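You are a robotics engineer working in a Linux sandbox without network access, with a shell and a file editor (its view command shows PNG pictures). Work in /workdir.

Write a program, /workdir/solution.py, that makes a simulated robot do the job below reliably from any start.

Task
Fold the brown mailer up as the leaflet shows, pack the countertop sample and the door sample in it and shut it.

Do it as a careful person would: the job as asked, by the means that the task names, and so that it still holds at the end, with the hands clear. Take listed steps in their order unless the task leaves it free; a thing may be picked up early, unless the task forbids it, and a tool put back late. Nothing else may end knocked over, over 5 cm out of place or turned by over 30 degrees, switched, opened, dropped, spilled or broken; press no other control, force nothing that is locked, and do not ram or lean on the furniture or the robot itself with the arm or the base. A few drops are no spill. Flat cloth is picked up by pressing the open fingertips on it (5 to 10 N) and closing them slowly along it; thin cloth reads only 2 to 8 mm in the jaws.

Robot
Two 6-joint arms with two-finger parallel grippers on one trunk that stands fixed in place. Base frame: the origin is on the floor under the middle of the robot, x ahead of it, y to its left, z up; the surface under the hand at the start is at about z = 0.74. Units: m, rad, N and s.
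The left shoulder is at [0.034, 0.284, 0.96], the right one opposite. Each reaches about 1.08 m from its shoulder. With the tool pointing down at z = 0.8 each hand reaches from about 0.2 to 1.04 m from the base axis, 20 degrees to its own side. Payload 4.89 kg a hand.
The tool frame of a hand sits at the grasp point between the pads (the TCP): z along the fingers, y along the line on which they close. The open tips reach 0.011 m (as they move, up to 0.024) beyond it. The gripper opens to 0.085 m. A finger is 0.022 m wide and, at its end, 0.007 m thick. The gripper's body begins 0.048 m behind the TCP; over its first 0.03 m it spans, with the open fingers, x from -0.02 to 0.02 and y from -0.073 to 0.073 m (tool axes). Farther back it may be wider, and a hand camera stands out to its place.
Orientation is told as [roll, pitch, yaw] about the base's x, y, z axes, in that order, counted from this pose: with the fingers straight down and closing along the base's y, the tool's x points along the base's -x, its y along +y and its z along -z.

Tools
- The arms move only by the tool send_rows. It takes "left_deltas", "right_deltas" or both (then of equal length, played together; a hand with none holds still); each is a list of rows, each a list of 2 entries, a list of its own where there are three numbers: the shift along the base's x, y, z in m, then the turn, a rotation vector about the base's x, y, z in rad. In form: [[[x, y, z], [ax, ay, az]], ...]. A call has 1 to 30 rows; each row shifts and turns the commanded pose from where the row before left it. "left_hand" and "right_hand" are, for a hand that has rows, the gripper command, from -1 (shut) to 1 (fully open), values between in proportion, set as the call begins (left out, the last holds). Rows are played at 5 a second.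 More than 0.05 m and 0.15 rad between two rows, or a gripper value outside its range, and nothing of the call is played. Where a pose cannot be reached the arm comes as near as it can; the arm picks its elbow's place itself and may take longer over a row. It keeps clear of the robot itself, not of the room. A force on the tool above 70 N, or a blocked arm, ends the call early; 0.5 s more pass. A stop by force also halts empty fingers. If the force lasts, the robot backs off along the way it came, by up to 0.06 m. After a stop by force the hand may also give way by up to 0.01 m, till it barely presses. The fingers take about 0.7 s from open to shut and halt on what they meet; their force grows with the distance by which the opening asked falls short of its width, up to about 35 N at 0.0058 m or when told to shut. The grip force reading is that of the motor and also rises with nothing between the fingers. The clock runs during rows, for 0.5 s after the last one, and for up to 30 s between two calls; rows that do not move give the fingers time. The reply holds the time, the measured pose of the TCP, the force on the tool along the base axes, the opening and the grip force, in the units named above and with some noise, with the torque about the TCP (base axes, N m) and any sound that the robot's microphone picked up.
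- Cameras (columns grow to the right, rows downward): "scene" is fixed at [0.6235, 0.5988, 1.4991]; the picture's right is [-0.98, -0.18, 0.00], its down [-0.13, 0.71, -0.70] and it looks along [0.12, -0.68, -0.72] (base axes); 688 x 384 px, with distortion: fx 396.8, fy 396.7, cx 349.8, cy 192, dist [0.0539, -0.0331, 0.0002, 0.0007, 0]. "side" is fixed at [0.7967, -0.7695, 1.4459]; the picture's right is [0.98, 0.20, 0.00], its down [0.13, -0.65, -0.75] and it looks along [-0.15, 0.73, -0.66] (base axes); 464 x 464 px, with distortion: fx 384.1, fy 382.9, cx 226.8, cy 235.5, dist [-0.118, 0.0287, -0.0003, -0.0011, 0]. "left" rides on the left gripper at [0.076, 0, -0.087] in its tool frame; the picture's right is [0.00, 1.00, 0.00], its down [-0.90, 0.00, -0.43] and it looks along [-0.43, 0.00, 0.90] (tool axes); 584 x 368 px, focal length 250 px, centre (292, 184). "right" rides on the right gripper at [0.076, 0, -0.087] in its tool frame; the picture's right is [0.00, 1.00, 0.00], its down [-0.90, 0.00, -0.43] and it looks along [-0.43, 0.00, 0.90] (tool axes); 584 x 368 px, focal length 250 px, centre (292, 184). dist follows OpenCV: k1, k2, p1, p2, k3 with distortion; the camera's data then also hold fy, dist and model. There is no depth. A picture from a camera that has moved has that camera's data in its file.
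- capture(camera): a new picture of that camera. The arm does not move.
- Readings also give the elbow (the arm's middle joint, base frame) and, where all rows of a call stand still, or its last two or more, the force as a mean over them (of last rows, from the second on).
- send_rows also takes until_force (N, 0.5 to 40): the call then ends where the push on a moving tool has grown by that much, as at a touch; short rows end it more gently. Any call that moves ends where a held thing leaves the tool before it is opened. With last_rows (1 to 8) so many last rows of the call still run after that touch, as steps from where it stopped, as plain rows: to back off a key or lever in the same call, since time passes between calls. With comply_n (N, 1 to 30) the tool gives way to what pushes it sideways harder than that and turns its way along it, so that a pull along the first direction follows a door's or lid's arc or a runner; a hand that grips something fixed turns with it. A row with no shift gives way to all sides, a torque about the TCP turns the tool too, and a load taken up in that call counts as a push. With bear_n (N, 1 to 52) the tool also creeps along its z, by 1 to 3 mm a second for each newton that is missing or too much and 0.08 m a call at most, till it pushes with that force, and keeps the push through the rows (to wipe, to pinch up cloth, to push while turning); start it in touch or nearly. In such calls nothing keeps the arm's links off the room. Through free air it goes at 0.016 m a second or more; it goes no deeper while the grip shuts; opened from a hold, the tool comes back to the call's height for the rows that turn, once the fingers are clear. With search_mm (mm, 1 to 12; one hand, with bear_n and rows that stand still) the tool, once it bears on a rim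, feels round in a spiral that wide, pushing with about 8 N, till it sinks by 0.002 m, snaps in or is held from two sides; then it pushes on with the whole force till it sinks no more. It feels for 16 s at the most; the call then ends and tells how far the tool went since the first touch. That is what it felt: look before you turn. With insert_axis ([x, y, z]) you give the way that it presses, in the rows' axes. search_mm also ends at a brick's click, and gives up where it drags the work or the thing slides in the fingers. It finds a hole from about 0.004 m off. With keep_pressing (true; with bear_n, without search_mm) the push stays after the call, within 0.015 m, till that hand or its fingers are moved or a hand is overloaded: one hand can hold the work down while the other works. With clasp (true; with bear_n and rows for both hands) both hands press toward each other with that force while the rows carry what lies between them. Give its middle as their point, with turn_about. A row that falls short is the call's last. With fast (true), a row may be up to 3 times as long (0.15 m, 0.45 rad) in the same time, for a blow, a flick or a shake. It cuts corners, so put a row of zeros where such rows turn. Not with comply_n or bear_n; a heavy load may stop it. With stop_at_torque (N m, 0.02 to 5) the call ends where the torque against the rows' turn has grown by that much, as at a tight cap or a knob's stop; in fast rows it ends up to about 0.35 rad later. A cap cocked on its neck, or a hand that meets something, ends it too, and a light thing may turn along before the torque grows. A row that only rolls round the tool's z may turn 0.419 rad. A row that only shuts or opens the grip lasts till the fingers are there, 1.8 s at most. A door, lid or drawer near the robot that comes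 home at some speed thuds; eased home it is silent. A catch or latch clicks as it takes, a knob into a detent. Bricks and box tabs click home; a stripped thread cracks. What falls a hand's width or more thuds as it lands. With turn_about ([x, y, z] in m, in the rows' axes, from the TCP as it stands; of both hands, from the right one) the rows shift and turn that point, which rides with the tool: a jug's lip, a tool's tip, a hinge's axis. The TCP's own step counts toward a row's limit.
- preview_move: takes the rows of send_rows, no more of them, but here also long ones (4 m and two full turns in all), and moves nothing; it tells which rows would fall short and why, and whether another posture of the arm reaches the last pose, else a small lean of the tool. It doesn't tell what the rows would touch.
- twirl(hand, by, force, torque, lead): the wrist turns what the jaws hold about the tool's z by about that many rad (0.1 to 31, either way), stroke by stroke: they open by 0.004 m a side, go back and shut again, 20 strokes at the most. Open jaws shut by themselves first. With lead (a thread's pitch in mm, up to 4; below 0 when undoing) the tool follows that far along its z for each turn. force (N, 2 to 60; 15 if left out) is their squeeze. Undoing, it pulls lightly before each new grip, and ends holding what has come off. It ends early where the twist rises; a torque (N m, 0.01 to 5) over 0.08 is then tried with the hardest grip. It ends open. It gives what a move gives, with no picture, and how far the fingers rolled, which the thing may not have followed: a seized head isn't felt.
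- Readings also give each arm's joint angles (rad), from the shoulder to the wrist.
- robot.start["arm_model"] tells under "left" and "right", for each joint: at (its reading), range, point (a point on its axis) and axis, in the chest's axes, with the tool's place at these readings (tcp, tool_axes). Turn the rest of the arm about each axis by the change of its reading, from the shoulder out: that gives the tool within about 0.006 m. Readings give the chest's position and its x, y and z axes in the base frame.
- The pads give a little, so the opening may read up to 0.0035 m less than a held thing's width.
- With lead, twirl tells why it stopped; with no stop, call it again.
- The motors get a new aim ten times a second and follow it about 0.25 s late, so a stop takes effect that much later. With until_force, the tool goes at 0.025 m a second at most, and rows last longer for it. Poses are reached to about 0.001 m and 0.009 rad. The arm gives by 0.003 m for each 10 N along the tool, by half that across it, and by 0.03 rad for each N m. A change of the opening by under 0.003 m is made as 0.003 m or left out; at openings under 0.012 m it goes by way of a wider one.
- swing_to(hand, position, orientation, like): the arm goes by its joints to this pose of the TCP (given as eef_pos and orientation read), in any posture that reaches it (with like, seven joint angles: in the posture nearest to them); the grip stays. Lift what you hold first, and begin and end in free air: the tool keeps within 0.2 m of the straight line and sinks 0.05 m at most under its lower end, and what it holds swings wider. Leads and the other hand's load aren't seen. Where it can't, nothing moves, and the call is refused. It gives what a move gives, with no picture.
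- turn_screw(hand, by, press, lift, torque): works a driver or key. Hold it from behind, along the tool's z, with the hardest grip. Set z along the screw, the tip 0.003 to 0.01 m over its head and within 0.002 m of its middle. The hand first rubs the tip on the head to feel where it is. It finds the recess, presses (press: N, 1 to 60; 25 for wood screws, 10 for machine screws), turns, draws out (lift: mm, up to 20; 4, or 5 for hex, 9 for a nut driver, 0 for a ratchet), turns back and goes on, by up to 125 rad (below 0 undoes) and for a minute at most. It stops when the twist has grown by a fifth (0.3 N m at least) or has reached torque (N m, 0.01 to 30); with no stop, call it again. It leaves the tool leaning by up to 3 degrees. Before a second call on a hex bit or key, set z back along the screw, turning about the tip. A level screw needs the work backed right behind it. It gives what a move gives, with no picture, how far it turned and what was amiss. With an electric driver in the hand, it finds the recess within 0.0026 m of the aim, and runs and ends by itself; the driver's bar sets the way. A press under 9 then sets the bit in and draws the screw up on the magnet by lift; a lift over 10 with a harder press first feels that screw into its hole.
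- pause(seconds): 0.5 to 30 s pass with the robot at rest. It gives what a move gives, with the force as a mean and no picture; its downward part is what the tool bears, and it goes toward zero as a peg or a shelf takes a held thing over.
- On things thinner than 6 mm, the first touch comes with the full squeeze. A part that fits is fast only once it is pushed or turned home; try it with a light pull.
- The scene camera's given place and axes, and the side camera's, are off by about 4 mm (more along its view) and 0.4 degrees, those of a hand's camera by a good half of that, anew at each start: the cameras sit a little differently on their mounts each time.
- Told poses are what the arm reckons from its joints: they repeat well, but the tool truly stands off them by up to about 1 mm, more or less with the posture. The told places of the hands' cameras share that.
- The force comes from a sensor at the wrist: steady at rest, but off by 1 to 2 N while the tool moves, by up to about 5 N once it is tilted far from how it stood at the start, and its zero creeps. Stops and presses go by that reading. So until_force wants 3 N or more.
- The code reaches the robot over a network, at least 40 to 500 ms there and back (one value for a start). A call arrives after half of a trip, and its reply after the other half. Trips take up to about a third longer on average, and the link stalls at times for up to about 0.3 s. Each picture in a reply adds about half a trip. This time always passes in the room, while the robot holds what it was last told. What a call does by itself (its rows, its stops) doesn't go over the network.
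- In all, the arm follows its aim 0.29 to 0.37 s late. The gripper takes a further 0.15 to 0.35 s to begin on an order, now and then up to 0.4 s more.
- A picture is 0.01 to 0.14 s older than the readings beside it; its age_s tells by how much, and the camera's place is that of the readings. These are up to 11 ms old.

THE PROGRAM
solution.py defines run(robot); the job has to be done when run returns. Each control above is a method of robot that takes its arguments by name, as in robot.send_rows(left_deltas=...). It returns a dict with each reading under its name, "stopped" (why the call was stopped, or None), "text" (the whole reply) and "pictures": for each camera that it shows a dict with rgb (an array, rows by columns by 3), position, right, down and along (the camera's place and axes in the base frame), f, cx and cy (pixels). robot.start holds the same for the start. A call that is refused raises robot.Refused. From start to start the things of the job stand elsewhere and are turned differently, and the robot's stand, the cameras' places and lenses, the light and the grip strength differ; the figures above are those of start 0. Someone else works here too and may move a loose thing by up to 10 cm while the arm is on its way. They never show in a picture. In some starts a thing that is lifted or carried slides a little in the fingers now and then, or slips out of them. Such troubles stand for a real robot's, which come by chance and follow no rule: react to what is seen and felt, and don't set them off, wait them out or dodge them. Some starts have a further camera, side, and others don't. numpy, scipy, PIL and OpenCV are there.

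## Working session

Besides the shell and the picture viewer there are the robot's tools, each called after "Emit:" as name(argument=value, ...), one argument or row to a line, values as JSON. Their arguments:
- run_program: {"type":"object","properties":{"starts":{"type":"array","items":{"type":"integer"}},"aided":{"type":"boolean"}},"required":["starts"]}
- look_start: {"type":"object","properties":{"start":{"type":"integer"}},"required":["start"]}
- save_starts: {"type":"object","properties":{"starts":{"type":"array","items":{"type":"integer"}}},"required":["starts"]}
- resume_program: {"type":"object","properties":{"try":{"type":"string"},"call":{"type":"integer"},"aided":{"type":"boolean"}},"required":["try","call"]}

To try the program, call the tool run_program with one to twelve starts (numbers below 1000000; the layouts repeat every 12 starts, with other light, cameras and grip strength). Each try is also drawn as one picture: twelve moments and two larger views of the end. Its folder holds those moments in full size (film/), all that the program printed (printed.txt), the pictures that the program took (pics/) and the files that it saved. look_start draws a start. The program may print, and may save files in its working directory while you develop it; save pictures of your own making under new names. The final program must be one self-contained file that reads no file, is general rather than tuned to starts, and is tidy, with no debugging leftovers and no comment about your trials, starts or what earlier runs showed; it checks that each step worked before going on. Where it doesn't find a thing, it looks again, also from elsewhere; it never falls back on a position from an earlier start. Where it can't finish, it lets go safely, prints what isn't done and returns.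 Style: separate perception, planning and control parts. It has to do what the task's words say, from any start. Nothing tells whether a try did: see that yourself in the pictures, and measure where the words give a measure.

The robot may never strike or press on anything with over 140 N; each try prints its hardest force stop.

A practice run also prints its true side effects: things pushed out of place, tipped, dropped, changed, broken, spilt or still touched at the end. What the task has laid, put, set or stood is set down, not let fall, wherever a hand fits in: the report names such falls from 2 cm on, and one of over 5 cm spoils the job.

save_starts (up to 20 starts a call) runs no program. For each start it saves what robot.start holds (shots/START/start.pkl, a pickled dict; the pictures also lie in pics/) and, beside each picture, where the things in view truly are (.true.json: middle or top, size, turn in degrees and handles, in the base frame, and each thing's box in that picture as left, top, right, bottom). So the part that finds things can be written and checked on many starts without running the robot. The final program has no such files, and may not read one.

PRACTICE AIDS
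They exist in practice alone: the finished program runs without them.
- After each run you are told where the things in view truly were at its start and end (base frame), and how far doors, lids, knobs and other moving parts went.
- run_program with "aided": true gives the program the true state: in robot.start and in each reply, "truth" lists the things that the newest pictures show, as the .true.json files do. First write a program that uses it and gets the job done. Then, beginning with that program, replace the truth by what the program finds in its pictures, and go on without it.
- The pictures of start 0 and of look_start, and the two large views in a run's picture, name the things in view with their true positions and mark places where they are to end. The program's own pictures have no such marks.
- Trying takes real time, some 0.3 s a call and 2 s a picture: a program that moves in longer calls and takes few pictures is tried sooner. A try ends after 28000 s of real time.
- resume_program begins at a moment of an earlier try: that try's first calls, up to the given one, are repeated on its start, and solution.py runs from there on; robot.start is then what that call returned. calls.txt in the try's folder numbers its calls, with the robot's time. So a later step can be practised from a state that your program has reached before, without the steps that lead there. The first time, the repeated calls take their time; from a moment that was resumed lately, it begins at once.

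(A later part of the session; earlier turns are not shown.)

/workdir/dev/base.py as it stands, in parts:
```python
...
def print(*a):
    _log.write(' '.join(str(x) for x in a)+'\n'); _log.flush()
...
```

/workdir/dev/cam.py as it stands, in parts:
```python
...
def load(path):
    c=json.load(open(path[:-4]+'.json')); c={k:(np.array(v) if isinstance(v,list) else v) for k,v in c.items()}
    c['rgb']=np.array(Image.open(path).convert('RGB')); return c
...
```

View /workdir/v/a.png

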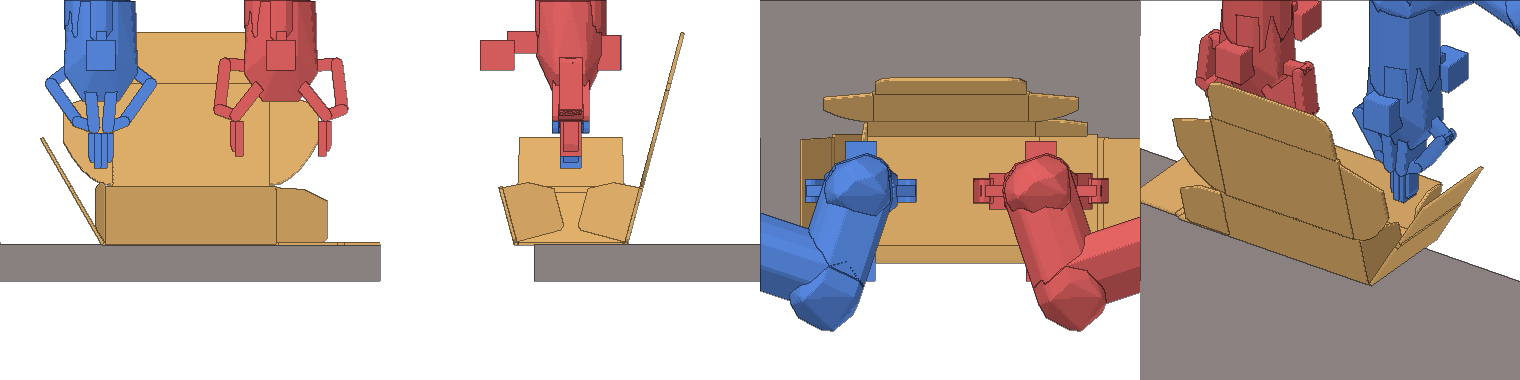

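```bash
cd /workdir && ls && ls dev && cat dev/base.py && ls runs
```

```text
dev
lg
pics
runs
shots
solution.py
start0
v
base.py
cam.py
e1.py
e2.py
e3.py
e4.py
kin.py
import numpy as np, cv2, time
from scipy.spatial.transform import Rotation as Rot
np.set_printoptions(precision=4,suppress=True,linewidth=200)
R0=np.diag([-1.,1.,-1.])
D=np.pi/180
def rpy2R(o): return Rot.from_euler('xyz',o).as_matrix()@R0
def R2rpy(R): return Rot.from_matrix(R@R0).as_euler('xyz')
def rz(a): return Rot.from_rotvec([0,0,a]).as_matrix()
def ry(a): return Rot.from_rotvec([0,a,0]).as_matrix()
def rx(a): return Rot.from_rotvec([a,0,0]).as_matrix()
def V(*a): return np.array(a,float)
H=('left','right')
_log=open('log.txt','w')
def print(*a):
    _log.write(' '.join(str(x) for x in a)+'\n'); _log.flush()
SHORT={'left':'L','right':'R','front':'F','back':'B','inner':'i','outer':'o','wall':'w','top':'t','ear':'e','lid':'lid','wing':'wg'}
class B:
    def __init__(s,robot):
        s.r=robot; s.last=robot.start
        if 'left_eef_pos' not in s.last: s.last=robot.pause(seconds=0.5)
        s.sync(); s.things={}; s.note(robot.start); s.note(s.last)
    def sync(s,hs=H):
        if not hasattr(s,'p'): s.p={}; s.R={}
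        for h in hs:
            s.p[h]=np.array(s.last[h+'_eef_pos']); s.R[h]=rpy2R(s.last[h+'_orientation'])
    def note(s,r):
        t=r.get('truth') or []
        if isinstance(t,dict): t=t.get('things',[])
        s.cur={x['name']:x for x in t}; s.things.update(s.cur)
    def frame(s):
        m=s.things['brown mailer']; s.yaw=(m['yaw']+90)*D; s.M=rz(s.yaw); s.o=V(m['centre'][0],m['centre'][1],0.74)
    def W(s,u,v,z): return s.o+s.M@V(u,v,z)/1000
    def L(s,p): return s.M.T@(np.array(p)-s.o)*1000
    def angles(s):
        o=[]
        for n,t in s.cur.items():
            if 'now' in t and n.startswith('brown mailer'):
                if abs(t['now'])>=0.5: o.append(''.join(SHORT.get(w,w) for w in n.split()[2:])+'=%.0f'%t['now'])
        m=s.cur.get('brown mailer')
        return ' '.join(sorted(o))+(' | %s %s t%s'%(m['centre'],m['yaw'],m['tilt']) if m else '')
    def look(s,*cams,tag=''):
        for c in cams or ('scene',):
            r=s.r.capture(camera=c); s.note(r)
        print('  look',tag,s.angles())
    def show(s,h,tag=''):
        r=s.last
        print('%s t=%.1f %s tcp=%s F=%s T=%s op=%.4f'%(tag,r['time'],h[0],np.round(s.L(r[h+'_eef_pos']),1),np.round(s.M.T@np.array(r[h+'_wrist_force']),1),np.round(s.M.T@np.array(r[h+'_ft_torque']),2),r[h+'_opening']), s.angles())
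    def play(s,paths,grip=None,step=0.045,ast=0.14,**kw):
        """paths: hand -> list of (p,R), equal length"""
        rows={h:[] for h in paths}; cur={h:(s.p[h],s.R[h]) for h in paths}
        for k in range(len(next(iter(paths.values())))):
            dw={}; n=1
            for h in paths:
                p,R=paths[h][k]; d=np.array(p)-cur[h][0]; w=Rot.from_matrix(R@cur[h][1].T).as_rotvec(); dw[h]=(d,w); cur[h]=(np.array(p,float),R)
                n=max(n,int(np.ceil(max(np.linalg.norm(d)/step,np.linalg.norm(w)/ast))))
            for h in paths: rows[h]+=[[(dw[h][0]/n).tolist(),(dw[h][1]/n).tolist()]]*n
        N=len(next(iter(rows.values())))
        for i in range(0,N,30):
            a={h+'_deltas':rows[h][i:i+30] for h in rows}
            for h,g in (grip or {}).items(): a[h+'_hand']=g
            s.last=s.r.send_rows(**a,**kw); s.note(s.last)
            if s.last['stopped']:
                print('STOP',s.last['stopped'][:70]); s.sync(list(paths)); return s.last
        for h in paths: s.p[h],s.R[h]=cur[h]
        for h in paths:
            e=np.linalg.norm(s.p[h]-s.last[h+'_eef_pos'])
            if e>0.01: print('SHORT',h,e,[l for l in s.last['text'].split('\n') if not l.split(':')[0].replace('left_','').replace('right_','') in ('eef_pos','orientation','wrist_force','ft_torque','opening','finger_force','joint angles','elbow','chest position','chest axes','time')])
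        return s.last
    def go(s,h,p,R=None,grip=None,**kw):
        return s.play({h:[(p,s.R[h] if R is None else R)]},grip=None if grip is None else {h:grip},**kw)
    def tip(s,h,uvz,R=None,off=(0,0,0.024),**kw):
        R=s.R[h] if R is None else R
        return s.go(h,s.W(*uvz)-R@V(*off),R,**kw)
    def still(s,h,n=3,grip=None,**kw):
        return s.play({h:[(s.p[h],s.R[h])]*n},grip=None if grip is None else {h:grip},**kw)
002_start0
003_start0
004_start5
005_start5
006_start5
007_start8
008_start8
009_start8
010_start8
011_start8
```

```bash
cd /workdir && cat dev/kin.py && cat dev/cam.py
```

```text
"""Offline model: arm kinematics, clearances, drawings."""
import numpy as np, pickle, cv2
from scipy.spatial.transform import Rotation as Rot
from scipy.spatial import ConvexHull
ST=pickle.load(open('/workdir/shots/0/start.pkl','rb'))
CH=np.array([0,0,0.96]); J=[0,1,3,4,5,6]
def rod(a,t):
    K=np.array([[0,-a[2],a[1]],[a[2],0,-a[0]],[-a[1],a[0],0]]); return np.eye(3)+np.sin(t)*K+(1-np.cos(t))*K@K
class Arm:
    def __init__(s,h):
        m=ST['arm_model'][h]; s.q0=np.array(m['at'])[J]; s.rng=np.array(m['range'])[J]
        s.pt=np.array(m['point'])[J]+CH; s.ax=np.array(m['axis'])[J]; s.ax/=np.linalg.norm(s.ax,axis=1)[:,None]
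        s.tcp=np.array(m['tcp'])+CH; s.R=Rot.from_matrix(np.array(m['tool_axes']).T).as_matrix()
    def fk(s,q):
        R=np.eye(3); t=np.zeros(3); P=[];A=[]
        for i in range(6):
            P.append(R@s.pt[i]+t); A.append(R@s.ax[i])
            r=rod(s.ax[i],q[i]-s.q0[i]); t=t+R@(s.pt[i]-r@s.pt[i]); R=R@r
        return R@s.tcp+t,R@s.R,np.array(P),np.array(A)
    def jac(s,q):
        p,R,P,A=s.fk(q); return np.vstack([np.cross(A,p-P).T,A.T])
    def ik(s,p,R,q):
        q=q.copy()
        for it in range(30):
            p1,R1,P,A=s.fk(q); e=np.r_[p-p1,Rot.from_matrix(R@R1.T).as_rotvec()]
            if np.linalg.norm(e)<1e-4: break
            Jm=np.vstack([np.cross(A,p1-P).T,A.T]); dq=np.linalg.solve(Jm.T@Jm+1e-4*np.eye(6),Jm.T@e)
            q=np.clip(q+dq*min(1,0.4/np.abs(dq).max()),s.rng[:,0],s.rng[:,1])
        return q,np.linalg.norm(e)
    def capsules(s,q):
        p,R,P,A=s.fk(q); x=p-0.242*R[:,2]
        n=P[4]-P[3]; n/=np.linalg.norm(n); m=x-P[4]; m/=np.linalg.norm(m)
        el=P[2]+n*0.135
        return [(P[1],el,0.058,'upper'),(el,P[2]-0.0*n,0.06,'elbow'),(P[2],P[3],0.045,'fore'),(P[3]-0.02*n,P[4],0.042,'w1'),(P[4]-0.02*m,x,0.042,'w2'),(x-0.02*R[:,2],p-0.13*R[:,2],0.04,'w3')]
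ARM={h:Arm(h) for h in('left','right')}
def box(x0,x1,y0,y1,z0,z1): return np.array([[x,y,z] for x in(x0,x1) for y in(y0,y1) for z in(z0,z1)],float)
def prism(yz,hx): return np.array([[x,y,z] for x in(-hx,hx) for y,z in yz],float)
def link(a,b,r,hx):
    return prism([(c[0]+r*np.cos(t),c[1]+r*np.sin(t)) for c in(a,b) for t in np.arange(8)*np.pi/4],hx)
def tipz(op):
    y=op*500-5.5; return 11+np.sqrt(57.5**2-y*y)-44
def gripper(op):
    """convex parts in tool frame, mm"""
    y=op*500; tz=tipz(op); j=np.array([y+7.7,tz-44.5]); c=j+[18,-6.5]
    a=np.array([30.6,-83.5])-[0,5]; d=np.linalg.norm(c-a); l1,l2=31.7,47.7+4
    an=np.arctan2(*(c-a)[::-1])-np.arccos(np.clip((l1*l1+d*d-l2*l2)/(2*l1*d),-1,1)); e=a+l1*np.array([np.cos(an),np.sin(an)])
    half=[box(-11,11,y,y+7,tz-37.5,tz),prism([(y+6,tz-6),(y+11,tz-6),(y+13,tz-12),(y+13,tz-38),(y+6,tz-38)],8),link(j,c,6,13.5),link(j,(13.2,-80),6,19.5),link(c,e,6,12),link(a,e,6,6)]
    parts=half+[p*[1,-1,1] for p in half]
    t=np.arange(12)*np.pi/6; ring=lambda r,z:np.c_[r*np.cos(t),r*np.sin(t),np.full(12,z)]
    parts+=[np.vstack([ring(38,-160),ring(38,-100),box(-17,17,-40,40,-85,-80),box(-15,15,-20,20,-52,-50)]),box(-55,-30,-17,17,-122,-85),box(63,100,-16,16,-117,-85),box(36,70,-5,5,-127,-103)]
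    return parts
def surf(v,st=8):
    h=ConvexHull(v); o=[]
    for f in h.simplices:
        for i in range(3):
            a,b=v[f[i]],v[f[(i+1)%3]]; n=int(np.linalg.norm(a-b)/st)+2; o.append(np.linspace(a,b,n))
    return np.unique(np.round(np.vstack(o),0),axis=0)
_gp={}
def gpoints(op):
    k=round(op*200)
    if k not in _gp: _gp[k]=np.vstack([surf(v) for v in gripper(k/200)])/1000
    return _gp[k]
from scipy.spatial import cKDTree
def spheres(h,q):
    o=[];n=[]
    for a,b,r,nm in ARM[h].capsules(q):
        k=int(np.linalg.norm(a-b)/0.015)+2; o.append(np.c_[np.linspace(a,b,k),np.full(k,r)]); n+=[nm]*k
    return np.vstack(o),n
def clearance(q,op):
    S={};G={}
    for h in ARM:
        S[h]=spheres(h,q[h]); p,R,_,_=ARM[h].fk(q[h]); G[h]=gpoints(op[h])@R.T+p
    a,b=S['left'][0],S['right'][0]
    d=np.linalg.norm(a[:,None,:3]-b[None,:,:3],axis=2)-a[:,3:]-b[:,3]; i,j=np.unravel_index(d.argmin(),d.shape)
    best=[(d.min(),S['left'][1][i]+'-'+S['right'][1][j])]
    T={h:cKDTree(G[h]) for h in G}
    best.append((T['left'].query(G['right'][::2])[0].min(),'grip-grip'))
    for h,o in(('left','right'),('right','left')):
        d=T[h].query(S[o][0][:,:3])[0]-S[o][0][:,3]; best.append((d.min(),h[0]+'grip-'+S[o][1][d.argmin()]))
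    own=[]
    for h in ARM:
        k=[i for i,n in enumerate(S[h][1]) if n in('upper','fore','elbow')]; s=S[h][0][k]
        own.append(((T[h].query(s[:,:3])[0]-s[:,3]).min(),h[0]+'own'))
    return min(best),min(own),S,G
# mailer panels: name, parent, hinge point, axis, outline (flat coords)
def mirror(o): return [(u,-v) for u,v in o]
def rect(u0,u1,v0,v1): return [(u0,v0),(u1,v0),(u1,v1),(u0,v1)]
PAN=[('base',None,None,None,rect(-61.5,61.5,-98,98)),('Fw','base',(-61.5,0),(0,1),rect(-126,-61.5,-94,94)),('Bw','base',(61.5,0),(0,-1),rect(61.5,127,-94,94)),
 ('lid','Bw',(127,0),(0,-1),rect(127,245,-86.5,86.5)),('tuckflap','lid',(245,0),(0,-1),[(245,-83),(285,-83),(298,-77),(303.5,-63),(303.5,63),(298,77),(285,83),(245,83)])]
for S_,sg in(('L',1),('R',-1)):
    f=(lambda o:o) if sg>0 else mirror; ear=[(63.5,94),(125,94),(123,125),(109.5,151),(67,151),(63.5,147)]
    PAN+=[(S_+'Be','Bw',(0,94*sg),(sg,0),f(ear)),(S_+'Fe','Fw',(0,94*sg),(sg,0),f([(-u,v) for u,v in ear])),
     (S_+'lidwg','lid',(0,86.5*sg),(sg,0),f([(129,86.5),(238,86.5),(219,141.5),(179,141.5),(160,131),(146,120),(137,110),(131,100)])),
     (S_+'ow','base',(0,98*sg),(sg,0),f(rect(-62.5,62.5,98,162.5))),(S_+'wt',S_+'ow',(0,162.5*sg),(sg,0),f(rect(-58.5,58.5,162.5,170))),(S_+'iw',S_+'wt',(0,170*sg),(sg,0),f([(-58.5,170),(58.5,170),(56.5,233),(-56.5,233)]))]
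def mailer(ang):
    T={};o={}
    for n,par,hp,ax,out in PAN:
        if par is None: R,t=np.eye(3),np.zeros(3)
        else:
            r=rod(np.array([*ax,0.]),np.radians(ang.get(n,0))); c=np.array([*hp,1.4]); R0,t0=T[par]; R,t=R0@r,t0+R0@(c-r@c)
        T[n]=(R,t); o[n]=np.array([[u,v,z] for z in(0,2.8) for u,v in out])@R.T+t
    return o
def draw(parts,az,el,c,scale=1.3,size=(420,420)):
    """parts: [(verts mm, colour)], orthographic z-buffer"""
    az,el=np.radians([az,el]); f=np.array([np.cos(el)*np.cos(az),np.cos(el)*np.sin(az),-np.sin(el)]); r=np.array([np.sin(az),-np.cos(az),0]); dn=np.cross(f,r)
    M=np.array([r,dn,f]); im=np.full((size[1],size[0],3),255,np.uint8); zb=np.full(im.shape[:2],1e9); yy,xx=np.mgrid[:size[1],:size[0]]; idm=np.zeros(im.shape[:2],int)
    for k,(v,col) in enumerate(parts):
        q=(v-c)@M.T*scale+[size[0]/2,size[1]/2,0]; h=ConvexHull(q)
        for t,e in zip(h.simplices,h.equations):
            if e[2]>-1e-3: continue
            m=np.zeros(im.shape[:2],np.uint8); cv2.fillConvexPoly(m,np.round(q[t,:2]*16).astype(np.int32),1,shift=4); m=m>0
            if not m.any(): continue
            z=np.clip(-(e[0]*xx[m]+e[1]*yy[m]+e[3])/e[2],q[t,2].min(),q[t,2].max()); w=z<zb[m]; iy,ix=yy[m][w],xx[m][w]
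            zb[iy,ix]=z[w]; im[iy,ix]=np.array(col)*(0.55+0.45*abs(e[:3]@[0.3,0.5,0.81])); idm[iy,ix]=k+1
    ed=(idm!=np.roll(idm,1,0))|(idm!=np.roll(idm,1,1)); im[ed]=im[ed]*0.5
    return im
def caps(a,b,r):
    d=np.random.RandomState(0).randn(40,3); d/=np.linalg.norm(d,axis=1)[:,None]; return np.vstack([a+r*d,b+r*d])
def scene(q,op,ang,o,M,edge):
    L=lambda P:(P-o)@M*1000
    parts=[(L(box(edge,edge+0.5,o[1]-0.4,o[1]+0.4,0.70,0.7399)),(150,140,140))]+[(v,(230,180,110)) for v in mailer(ang).values()]
    for h,col in(('left',(90,140,230)),('right',(230,100,100))):
        p,R,_,_=ARM[h].fk(q[h]); parts+=[(L(v/1000@R.T+p),col) for v in gripper(op[h])]
        parts+=[(L(caps(a,b,r)),col) for a,b,r,n in ARM[h].capsules(q[h])[2:]]
    return parts
def views(parts,c=(0,0,60),scale=0.9,vs=((0,0),(90,0),(0,90),(215,30))):
    return np.hstack([draw(parts,a,e,np.array(c),scale,(380,380)) for a,e in vs])
import json, numpy as np, cv2
from PIL import Image
def load(path):
    c=json.load(open(path[:-4]+'.json')); c={k:(np.array(v) if isinstance(v,list) else v) for k,v in c.items()}
    c['rgb']=np.array(Image.open(path).convert('RGB')); return c
def KR(c):
    K=np.array([[c['f'],0,c['cx']],[0,c.get('fy',c['f']),c['cy']],[0,0,1.]])
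    R=np.array([c['right'],c['down'],c['along']]); return K,R,np.array(c.get('dist',np.zeros(5)),float)
def proj(c,P):
    K,R,d=KR(c); P=np.asarray(P,float); sh=P.shape[:-1]
    q=(P.reshape(-1,3)-c['position'])@R.T
    x=q[:,0]/q[:,2]; y=q[:,1]/q[:,2]; r2=x*x+y*y
    k=1+d[0]*r2+d[1]*r2*r2
    xd=x*k+2*d[2]*x*y+d[3]*(r2+2*x*x); yd=y*k+d[2]*(r2+2*y*y)+2*d[3]*x*y
    return np.stack([K[0,0]*xd+K[0,2],K[1,1]*yd+K[1,2]],-1).reshape(sh+(2,))
def ray(c,uv):
    K,R,d=KR(c); n=cv2.undistortPoints(np.array(uv,float).reshape(-1,1,2),K,d).reshape(-1,2)
    return np.c_[n,np.ones(len(n))]@R
def onz(c,uv,z):
    r=ray(c,uv); return c['position']+r*((z-c['position'][2])/r[:,2])[:,None]
def tri(cs,uvs):
    A=np.zeros((3,3));b=np.zeros(3)
    for c,uv in zip(cs,uvs):
        r=ray(c,[uv])[0]; r/=np.linalg.norm(r); M=np.eye(3)-np.outer(r,r); A+=M; b+=M@c['position']
    return np.linalg.solve(A,b)
```

View /workdir/start0/pics/000_scene.png

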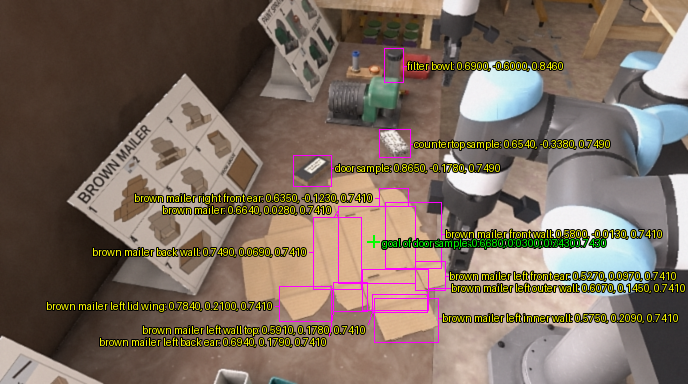

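```bash
cd /workdir && cat dev/e4.py && ls v pics && cat runs/011_start8/log.txt | head -60; cat lg
```

```text
def arc(b,h,hinge,out,along,a0,a1,r,R,half,n=None,**kw):
    """push with the fingertip's leading lower edge; hinge (mm), out = flat direction of panel"""
    pts=[]
    for a in np.linspace(a0,a1,n or int(abs(a1-a0)/8)+2):
        d=np.cos(a*D)*V(*out)+np.sin(a*D)*V(0,0,1); nn=np.sin(a*D)*V(*out)-np.cos(a*D)*V(0,0,1)
        q=V(*hinge)+r*d+1.4*nn+half*V(*out)
        pts.append((b.W(*q)-R@V(0,0,0.024),R))
    b.play({h:pts},**kw)
def run(robot):
    b=B(robot); b.look('scene'); b.frame()
    b.go('right',b.p['right']+V(0,0,0.1)); b.sync(['right'])
    RR=b.M@rz(90*D)@R0
    b.tip('right',(0,-200,60),RR,off=(0,0,.011))
    b.tip('right',(0,-200,4),off=(0,0,.011))
    b.still('right',8,bear_n=35,keep_pressing=True); b.show('right','press'); b.sync(['right'])
    RL=b.M@R0
    for top in (135,145,155,165,175):
        b.frame()
        b.tip('left',(-100,15,50),RL)
        arc(b,'left',(-61.5,15,1.4),(-1,0,0),None,90,top,50,RL,11); b.still('left'); b.show('left','to %d'%top)
        F=b.last['left_wrist_force']
        arc(b,'left',(-61.5,15,1.4),(-1,0,0),None,top,90,50,RL,11)
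        b.tip('left',(-100,15,50),RL); b.still('left'); b.show('left','released')
        if np.linalg.norm(F)>20: break
    # ear
    b.tip('left',(-100,135,30),RL); b.frame()
    for top in (60,90,120,140,155,170):
        pts=[]
        for a in np.linspace(-20,top,int(top/10)+3):
            R=b.M@rz(-min(max(a-90,0),60)*D*0)@R0
            d=V(np.sin(a*D),np.cos(a*D),0); nn=V(-np.cos(a*D),np.sin(a*D),0)
            q=V(-61.5,94,45)+40*d+(1.4+11*abs(nn[0])+7*abs(nn[1]))*nn
            pts.append((b.W(*q)-R@V(0,0,0.024),R))
        b.play({'left':pts}); b.still('left'); b.show('left','ear %d'%top)
        b.play({'left':pts[::-1]}); b.still('left'); b.show('left','released')
    b.look('scene')
    b.go('left',b.p['left']+V(0,0.05,0.15)); b.go('right',b.p['right']+V(0,0,0.15))
    R=rz(-90*D)@ry(-65*D)@R0
    b.go('right',V(0.62,-0.2,0.95),R0)
    b.go('left',V(0.62,0.05,1.03)-R@V(0.076,0,-0.087),R,grip=1)
    for a,g in ((0,1),(90,1),(90,-1),(90,0),(180,-1)):
        b.go('right',b.p['right'],rz(a*D)@R0,grip=g); b.still('right',5); robot.capture(camera='left'); b.show('right'); print(b.last['right_eef_pos'],b.last['right_orientation'])
pics:

v:
a.png
b.png
blank.png
leaflet.png
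scenes0.png
scenes1.png
  look  Fw=56 | [0.68, 0.062, 0.741] -97.0 t0
STOP stopped in row 3 (right hand): the held thing left the tool; the comma
press t=86.6 r tcp=[   0.2 -200.    12.8] F=[-8.1 -5.1 34.6] T=[-0.05  0.4  -0.01] op=0.0860 Fw=56 Riw=0 | [0.68, 0.062, 0.742] -97.0 t0
to 135 t=91.1 l tcp=[-38.8  14.7  63. ] F=[-1.7  0.1  2.2] T=[-0.05 -0.03  0.  ] op=0.0000 Fw=133 Riw=1 Rwt=-0 | [0.68, 0.062, 0.742] -97.0 t0
released t=95.5 l tcp=[-99.9  15.2  73.8] F=[0.5 0.3 0.2] T=[-0.02  0.05 -0.01] op=0.0000 Fw=72 Riw=1 Rwt=-0 | [0.68, 0.062, 0.742] -97.0 t0
to 145 t=100.0 l tcp=[-32.5  14.9  57.9] F=[-4.9  0.4  7.2] T=[-0.07 -0.02 -0.02] op=0.0000 Fw=141 LFe=-8 RFe=-8 Riw=1 Rwt=-1 | [0.682, 0.061, 0.741] -98.0 t0
released t=104.6 l tcp=[-99.9  15.2  74.1] F=[0.8 0.3 0.7] T=[-0.02  0.1   0.  ] op=0.0000 Fw=79 LFe=-1 RFe=-1 Riw=1 Rwt=-1 | [0.682, 0.061, 0.742] -98.0 t0
to 155 t=109.5 l tcp=[-27.7  14.9  54.9] F=[-6.6  1.  15.7] T=[-0.01 -0.03  0.  ] op=0.0000 Fw=146 LFe=-19 RFe=-19 Riw=1 Rwt=-1 | [0.685, 0.061, 0.741] -98.0 t0
released t=114.5 l tcp=[-99.5  15.6  74. ] F=[0.6 0.4 0.2] T=[-0.02  0.09  0.  ] op=0.0000 Fw=84 LFe=-6 RFe=-6 Riw=1 Rwt=-1 | [0.685, 0.061, 0.742] -98.0 t0
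SHORT left 0.014419304313136637 ['right_still pressing with: 35', "left joints allow a turn about the tool's z of: [3.142, -2.793]"]
SHORT left 0.011929424896657236 ['left_mean force: [-12.28, 3.19, 27.4]', 'right_mean force: [-3.58, -0.05, 33.73]', 'right_still pressing with: 35', "left joints allow a turn about the tool's z of: [3.142, -2.793]"]
to 165 t=119.6 l tcp=[-24.9  14.4  51.6] F=[-10.2   0.8  24.8] T=[-0.04 -0.04  0.  ] op=0.0000 Fw=150 LFe=-30 Low=1 RFe=-30 Riw=1 Rwt=-1 | [0.688, 0.061, 0.741] -99.0 t0
released t=124.8 l tcp=[-100.    15.2   73.8] F=[ 0.6  0.5 -0.1] T=[-0.05  0.09 -0.01] op=0.0000 Fw=87 LFe=-13 Low=1 RFe=-13 Riw=1 Rwt=-1 | [0.688, 0.061, 0.742] -99.0 t0
ear 60 t=129.9 l tcp=[-33.9 127.4  69.9] F=[-3.9  5.3  1.3] T=[-0.03  0.13  0.02] op=0.0000 Fw=124 LFe=18 Liw=4 Low=-10 Lwt=4 RBe=2 RFe=-13 Riw=1 Row=3 Rwt=-1 | [0.691, 0.06, 0.746] -100.0 t3
released t=133.8 l tcp=[-88. 127.  69.] F=[0.5 0.5 0.5] T=[-0.07  0.09 -0.02] op=0.0000 Fw=87 LFe=2 Liw=1 Lwt=1 RBe=1 RFe=-13 Riw=1 Rlidwg=1 Rwt=-1 | [0.691, 0.06, 0.742] -100.0 t0
ear 90 t=138.2 l tcp=[-21.9 106.7  71.6] F=[-6.3 12.6  5.9] T=[0.13 0.08 0.07] op=0.0000 Fw=121 LFe=24 Liw=4 Low=-13 Lwt=6 RBe=3 RFe=-13 Riw=1 Row=3 Rwt=-1 | [0.704, 0.055, 0.747] -103.0 t3
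released t=142.7 l tcp=[-88.3 126.6  69.1] F=[ 0.5  1.  -0.1] T=[-0.13  0.05  0.  ] op=0.0000 Fw=87 LFe=6 Liw=1 Lwt=1 RBe=1 RFe=-13 Riw=1 Rlidwg=1 Rwt=-1 | [0.704, 0.055, 0.742] -103.0 t0
ear 120 t=147.7 l tcp=[-19.8  85.5  69.5] F=[-1.2  1.1  0.8] T=[-0.16  0.01  0.  ] op=0.0000 Bw=1 Fw=122 LFe=3 Liw=1 Low=-1 Lwt=1 RBe=1 RFe=-13 Riw=1 Rwt=-1 | [0.707, 0.054, 0.742] -104.0 t0
released t=152.8 l tcp=[-87.9 127.1  69. ] F=[0.3 0.5 0.3] T=[-0.04  0.04 -0.01] op=0.0000 Fw=87 LFe=6 Liw=1 Lwt=1 RBe=1 RFe=-13 Riw=1 Rlidwg=1 Rwt=-1 | [0.707, 0.054, 0.742] -104.0 t0
ear 140 t=158.2 l tcp=[-24.6  73.   69. ] F=[-1.2  0.3  0.7] T=[-0.11  0.06 -0.03] op=0.0000 Bw=1 Fw=118 LFe=4 Liw=1 Low=-1 Lwt=1 RBe=1 RFe=-13 Riw=1 Rwt=-1 | [0.707, 0.054, 0.742] -104.0 t0
released t=163.6 l tcp=[-88.4 127.1  68.9] F=[0.9 0.8 0.6] T=[-0.12  0.13  0.  ] op=0.0000 Fw=87 LFe=6 Liw=1 Lwt=1 RBe=1 RFe=-13 Riw=1 Rlidwg=1 Rwt=-1 | [0.707, 0.054, 0.742] -104.0 t0
ear 155 t=169.2 l tcp=[-31.2  64.   69.1] F=[-0.5  0.6  0.8] T=[-0.03  0.07 -0.01] op=0.0000 Bw=1 Fw=112 LFe=4 Liw=1 Lwt=1 RBe=1 RFe=-13 Riw=1 Rwt=-1 | [0.707, 0.054, 0.742] -104.0 t0
released t=174.9 l tcp=[-87.7 126.6  69. ] F=[0.7 0.5 0.3] T=[-0.07  0.1   0.  ] op=0.0000 Fw=87 LFe=6 Liw=1 Lwt=1 RBe=1 RFe=-13 Riw=1 Rlidwg=1 Rwt=-1 | [0.707, 0.054, 0.742] -104.0 t0
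ear 170 t=181.0 l tcp=[-40.9  56.8  68.5] F=[-0.1 -0.   0.4] T=[-0.05  0.15  0.  ] op=0.0000 Bw=1 Fw=101 LFe=4 Liw=1 Lwt=1 RBe=1 RFe=-13 Riw=1 Rwt=-1 | [0.707, 0.054, 0.742] -104.0 t0
released t=187.0 l tcp=[-87.7 127.2  69.2] F=[0.7 0.6 0.3] T=[-0.08  0.12 -0.02] op=0.0000 Fw=87 LFe=6 Liw=1 Lwt=1 RBe=1 RFe=-13 Riw=1 Rlidwg=1 Rwt=-1 | [0.707, 0.054, 0.742] -104.0 t0
  look  Fw=87 LFe=6 Liw=1 Lwt=1 RBe=1 RFe=-13 Riw=1 Rlidwg=1 Rwt=-1 | [0.707, 0.054, 0.742] -104.0 t0
STOP stopped in row 3 (right hand): the held thing left the tool; the comma
 t=198.9 r tcp=[ -26.9 -268.2  210.5] F=[ 0.4  0.4 -0.4] T=[-0.04  0.1  -0.02] op=0.0851 Bw=1 Fw=87 LFe=6 RBe=1 RFe=-13 Riw=1 Rlidwg=1 Rwt=-1 lid=1 | [0.707, 0.054, 0.742] -104.0 t0
[0.6195, -0.1997, 0.9505] [0.002, -0.002, -0.002]
 t=204.0 r tcp=[ -26.8 -268.2  210.7] F=[-0.2  0.1 -0.1] T=[-0.02 -0.01 -0.01] op=0.0851 Bw=1 Fw=87 LFe=6 RBe=1 RFe=-13 Riw=1 Rlidwg=1 Rwt=-1 lid=1 | [0.707, 0.054, 0.742] -104.0 t0
[0.6196, -0.1997, 0.9507] [0.005, -0.003, 1.571]
 t=207.8 r tcp=[ -26.8 -268.2  210.7] F=[ 0.3  0.2 -0.3] T=[-0.05  0.05 -0.01] op=0.0000 Bw=1 Fw=87 LFe=6 RBe=1 RFe=-13 Riw=1 Rlidwg=1 Rwt=-1 lid=1 | [0.707, 0.054, 0.742] -104.0 t0
[0.6196, -0.1997, 0.9507] [0.005, -0.003, 1.571]
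 t=211.2 r tcp=[ -26.8 -268.2  210.7] F=[ 0.2 -0.1  0. ] T=[ 0.    0.05 -0.01] op=0.0431 Bw=1 Fw=87 LFe=6 RBe=1 RFe=-13 Riw=1 Rlidwg=1 Rwt=-1 lid=1 | [0.707, 0.054, 0.742] -104.0 t0
[0.6196, -0.1997, 0.9507] [0.005, -0.003, 1.571]
 t=216.2 r tcp=[ -26.8 -268.2  210.3] F=[-0.3 -0.   0. ] T=[ 0.   -0.03 -0.01] op=0.0000 Bw=1 Fw=87 LFe=6 RBe=1 RFe=-13 Riw=1 Rlidwg=1 Rwt=-1 lid=1 | [0.707, 0.054, 0.742] -104.0 t0
[0.6196, -0.1997, 0.9503] [0.0, -0.002, 3.14]
#!/bin/bash
d=$(ls -d /workdir/runs/* | tail -${1:-1} | head -1); echo $d; cat $d/log.txt
```

```bash
cd /workdir && python3 -c "
import json
t=json.load(open('shots/0/pics/000_scene.true.json'))
for x in (t if isinstance(t,list) else t['things']): print(x)
"; ls shots/0/pics
```

```text
{'name': 'brown mailer', 'centre': [0.664, 0.028, 0.741], 'size': [0.196, 0.123, 0.003], 'yaw': -64.0, 'tilt': 0, 'foot_top_z': [0.74, 0.743], 'box': [338, 206, 415, 283]}
{'name': 'countertop sample', 'centre': [0.654, -0.338, 0.749], 'size': [0.1, 0.05, 0.019], 'yaw': -58.0, 'tilt': 0, 'foot_top_z': [0.74, 0.759], 'box': [379, 129, 410, 157]}
{'name': 'brown mailer inside', 'top': [0.668, 0.03, 0.743], 'size': [0.152, 0.096], 'yaw': -64.0}
{'name': 'door sample', 'centre': [0.865, -0.178, 0.749], 'size': [0.1, 0.05, 0.019], 'yaw': -117.0, 'tilt': 0, 'foot_top_z': [0.74, 0.759], 'box': [293, 155, 331, 186]}
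{'name': 'brown mailer left inner wall', 'centre': [0.575, 0.209, 0.741], 'handles': [[0.565, 0.231, 0.741]], 'moves': 'turns', 'axis': [0.9, 0.44, 0.0], 'pivot': [0.59, 0.181, 0.741], 'now': 0.0, 'shut_open': [90.0, 0.0], 'box': [374, 298, 438, 342]}
{'name': 'brown mailer left wall top', 'centre': [0.591, 0.178, 0.741], 'moves': 'turns', 'axis': [0.9, 0.44, 0.0], 'pivot': [0.593, 0.174, 0.741], 'now': 0.0, 'shut_open': [90.0, 0.0], 'box': [372, 294, 427, 312]}
{'name': 'brown mailer left outer wall', 'centre': [0.607, 0.145, 0.741], 'moves': 'turns', 'axis': [0.9, 0.44, 0.0], 'pivot': [0.621, 0.116, 0.741], 'now': 0.0, 'shut_open': [90.0, 0.0], 'box': [362, 269, 428, 310]}
{'name': 'brown mailer left front ear', 'centre': [0.527, 0.097, 0.741], 'handles': [[0.521, 0.118, 0.741]], 'moves': 'turns', 'axis': [0.9, 0.44, 0.0], 'pivot': [0.538, 0.071, 0.741], 'now': -0.0, 'shut_open': [90.0, 0.0], 'box': [415, 261, 445, 290]}
{'name': 'brown mailer left back ear', 'centre': [0.694, 0.179, 0.741], 'handles': [[0.681, 0.197, 0.741]], 'moves': 'turns', 'axis': [0.9, 0.44, 0.0], 'pivot': [0.708, 0.155, 0.741], 'now': 0.0, 'shut_open': [90.0, 0.0], 'box': [333, 282, 367, 311]}
{'name': 'white insert cup', 'centre': [0.595, 0.41, 0.773], 'size': [0.052, 0.052, 0.066], 'yaw': -92.0, 'tilt': 0, 'foot_top_z': [0.74, 0.806]}
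{'name': 'brown mailer front wall', 'centre': [0.58, -0.013, 0.741], 'moves': 'turns', 'axis': [-0.44, 0.9, 0.0], 'pivot': [0.609, 0.001, 0.741], 'now': 0.0, 'shut_open': [90.0, 0.0], 'box': [385, 202, 441, 268]}
{'name': 'brown mailer right front ear', 'centre': [0.635, -0.123, 0.741], 'handles': [[0.648, -0.141, 0.741]], 'moves': 'turns', 'axis': [-0.9, -0.44, 0.0], 'pivot': [0.621, -0.099, 0.741], 'now': -0.0, 'shut_open': [90.0, 0.0], 'box': [379, 188, 408, 206]}
{'name': 'filter bowl', 'centre': [0.69, -0.6, 0.846], 'size': [0.054, 0.054, 0.108], 'yaw': -90.0, 'tilt': 0, 'foot_top_z': [0.792, 0.9], 'box': [384, 48, 403, 82]}
{'name': 'teal insert cup', 'centre': [0.682, 0.41, 0.773], 'size': [0.052, 0.052, 0.066], 'yaw': -84.0, 'tilt': 0, 'foot_top_z': [0.74, 0.806]}
{'name': 'brown mailer back wall', 'centre': [0.749, 0.069, 0.741], 'moves': 'turns', 'axis': [0.44, -0.9, 0.0], 'pivot': [0.72, 0.055, 0.741], 'now': -0.0, 'shut_open': [90.0, 0.0], 'box': [313, 217, 361, 289]}
{'name': 'brown mailer left lid wing', 'centre': [0.784, 0.21, 0.741], 'handles': [[0.785, 0.237, 0.741]], 'moves': 'turns', 'axis': [0.9, 0.44, 0.0], 'pivot': [0.792, 0.187, 0.741], 'now': 0.0, 'shut_open': [90.0, 0.0], 'box': [279, 286, 331, 321]}
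000_left.json
000_left.png
000_left.true.json
000_right.json
000_right.png
000_right.true.json
000_scene.json
000_scene.png
000_scene.true.json
000_side.json
000_side.png
000_side.true.json
```

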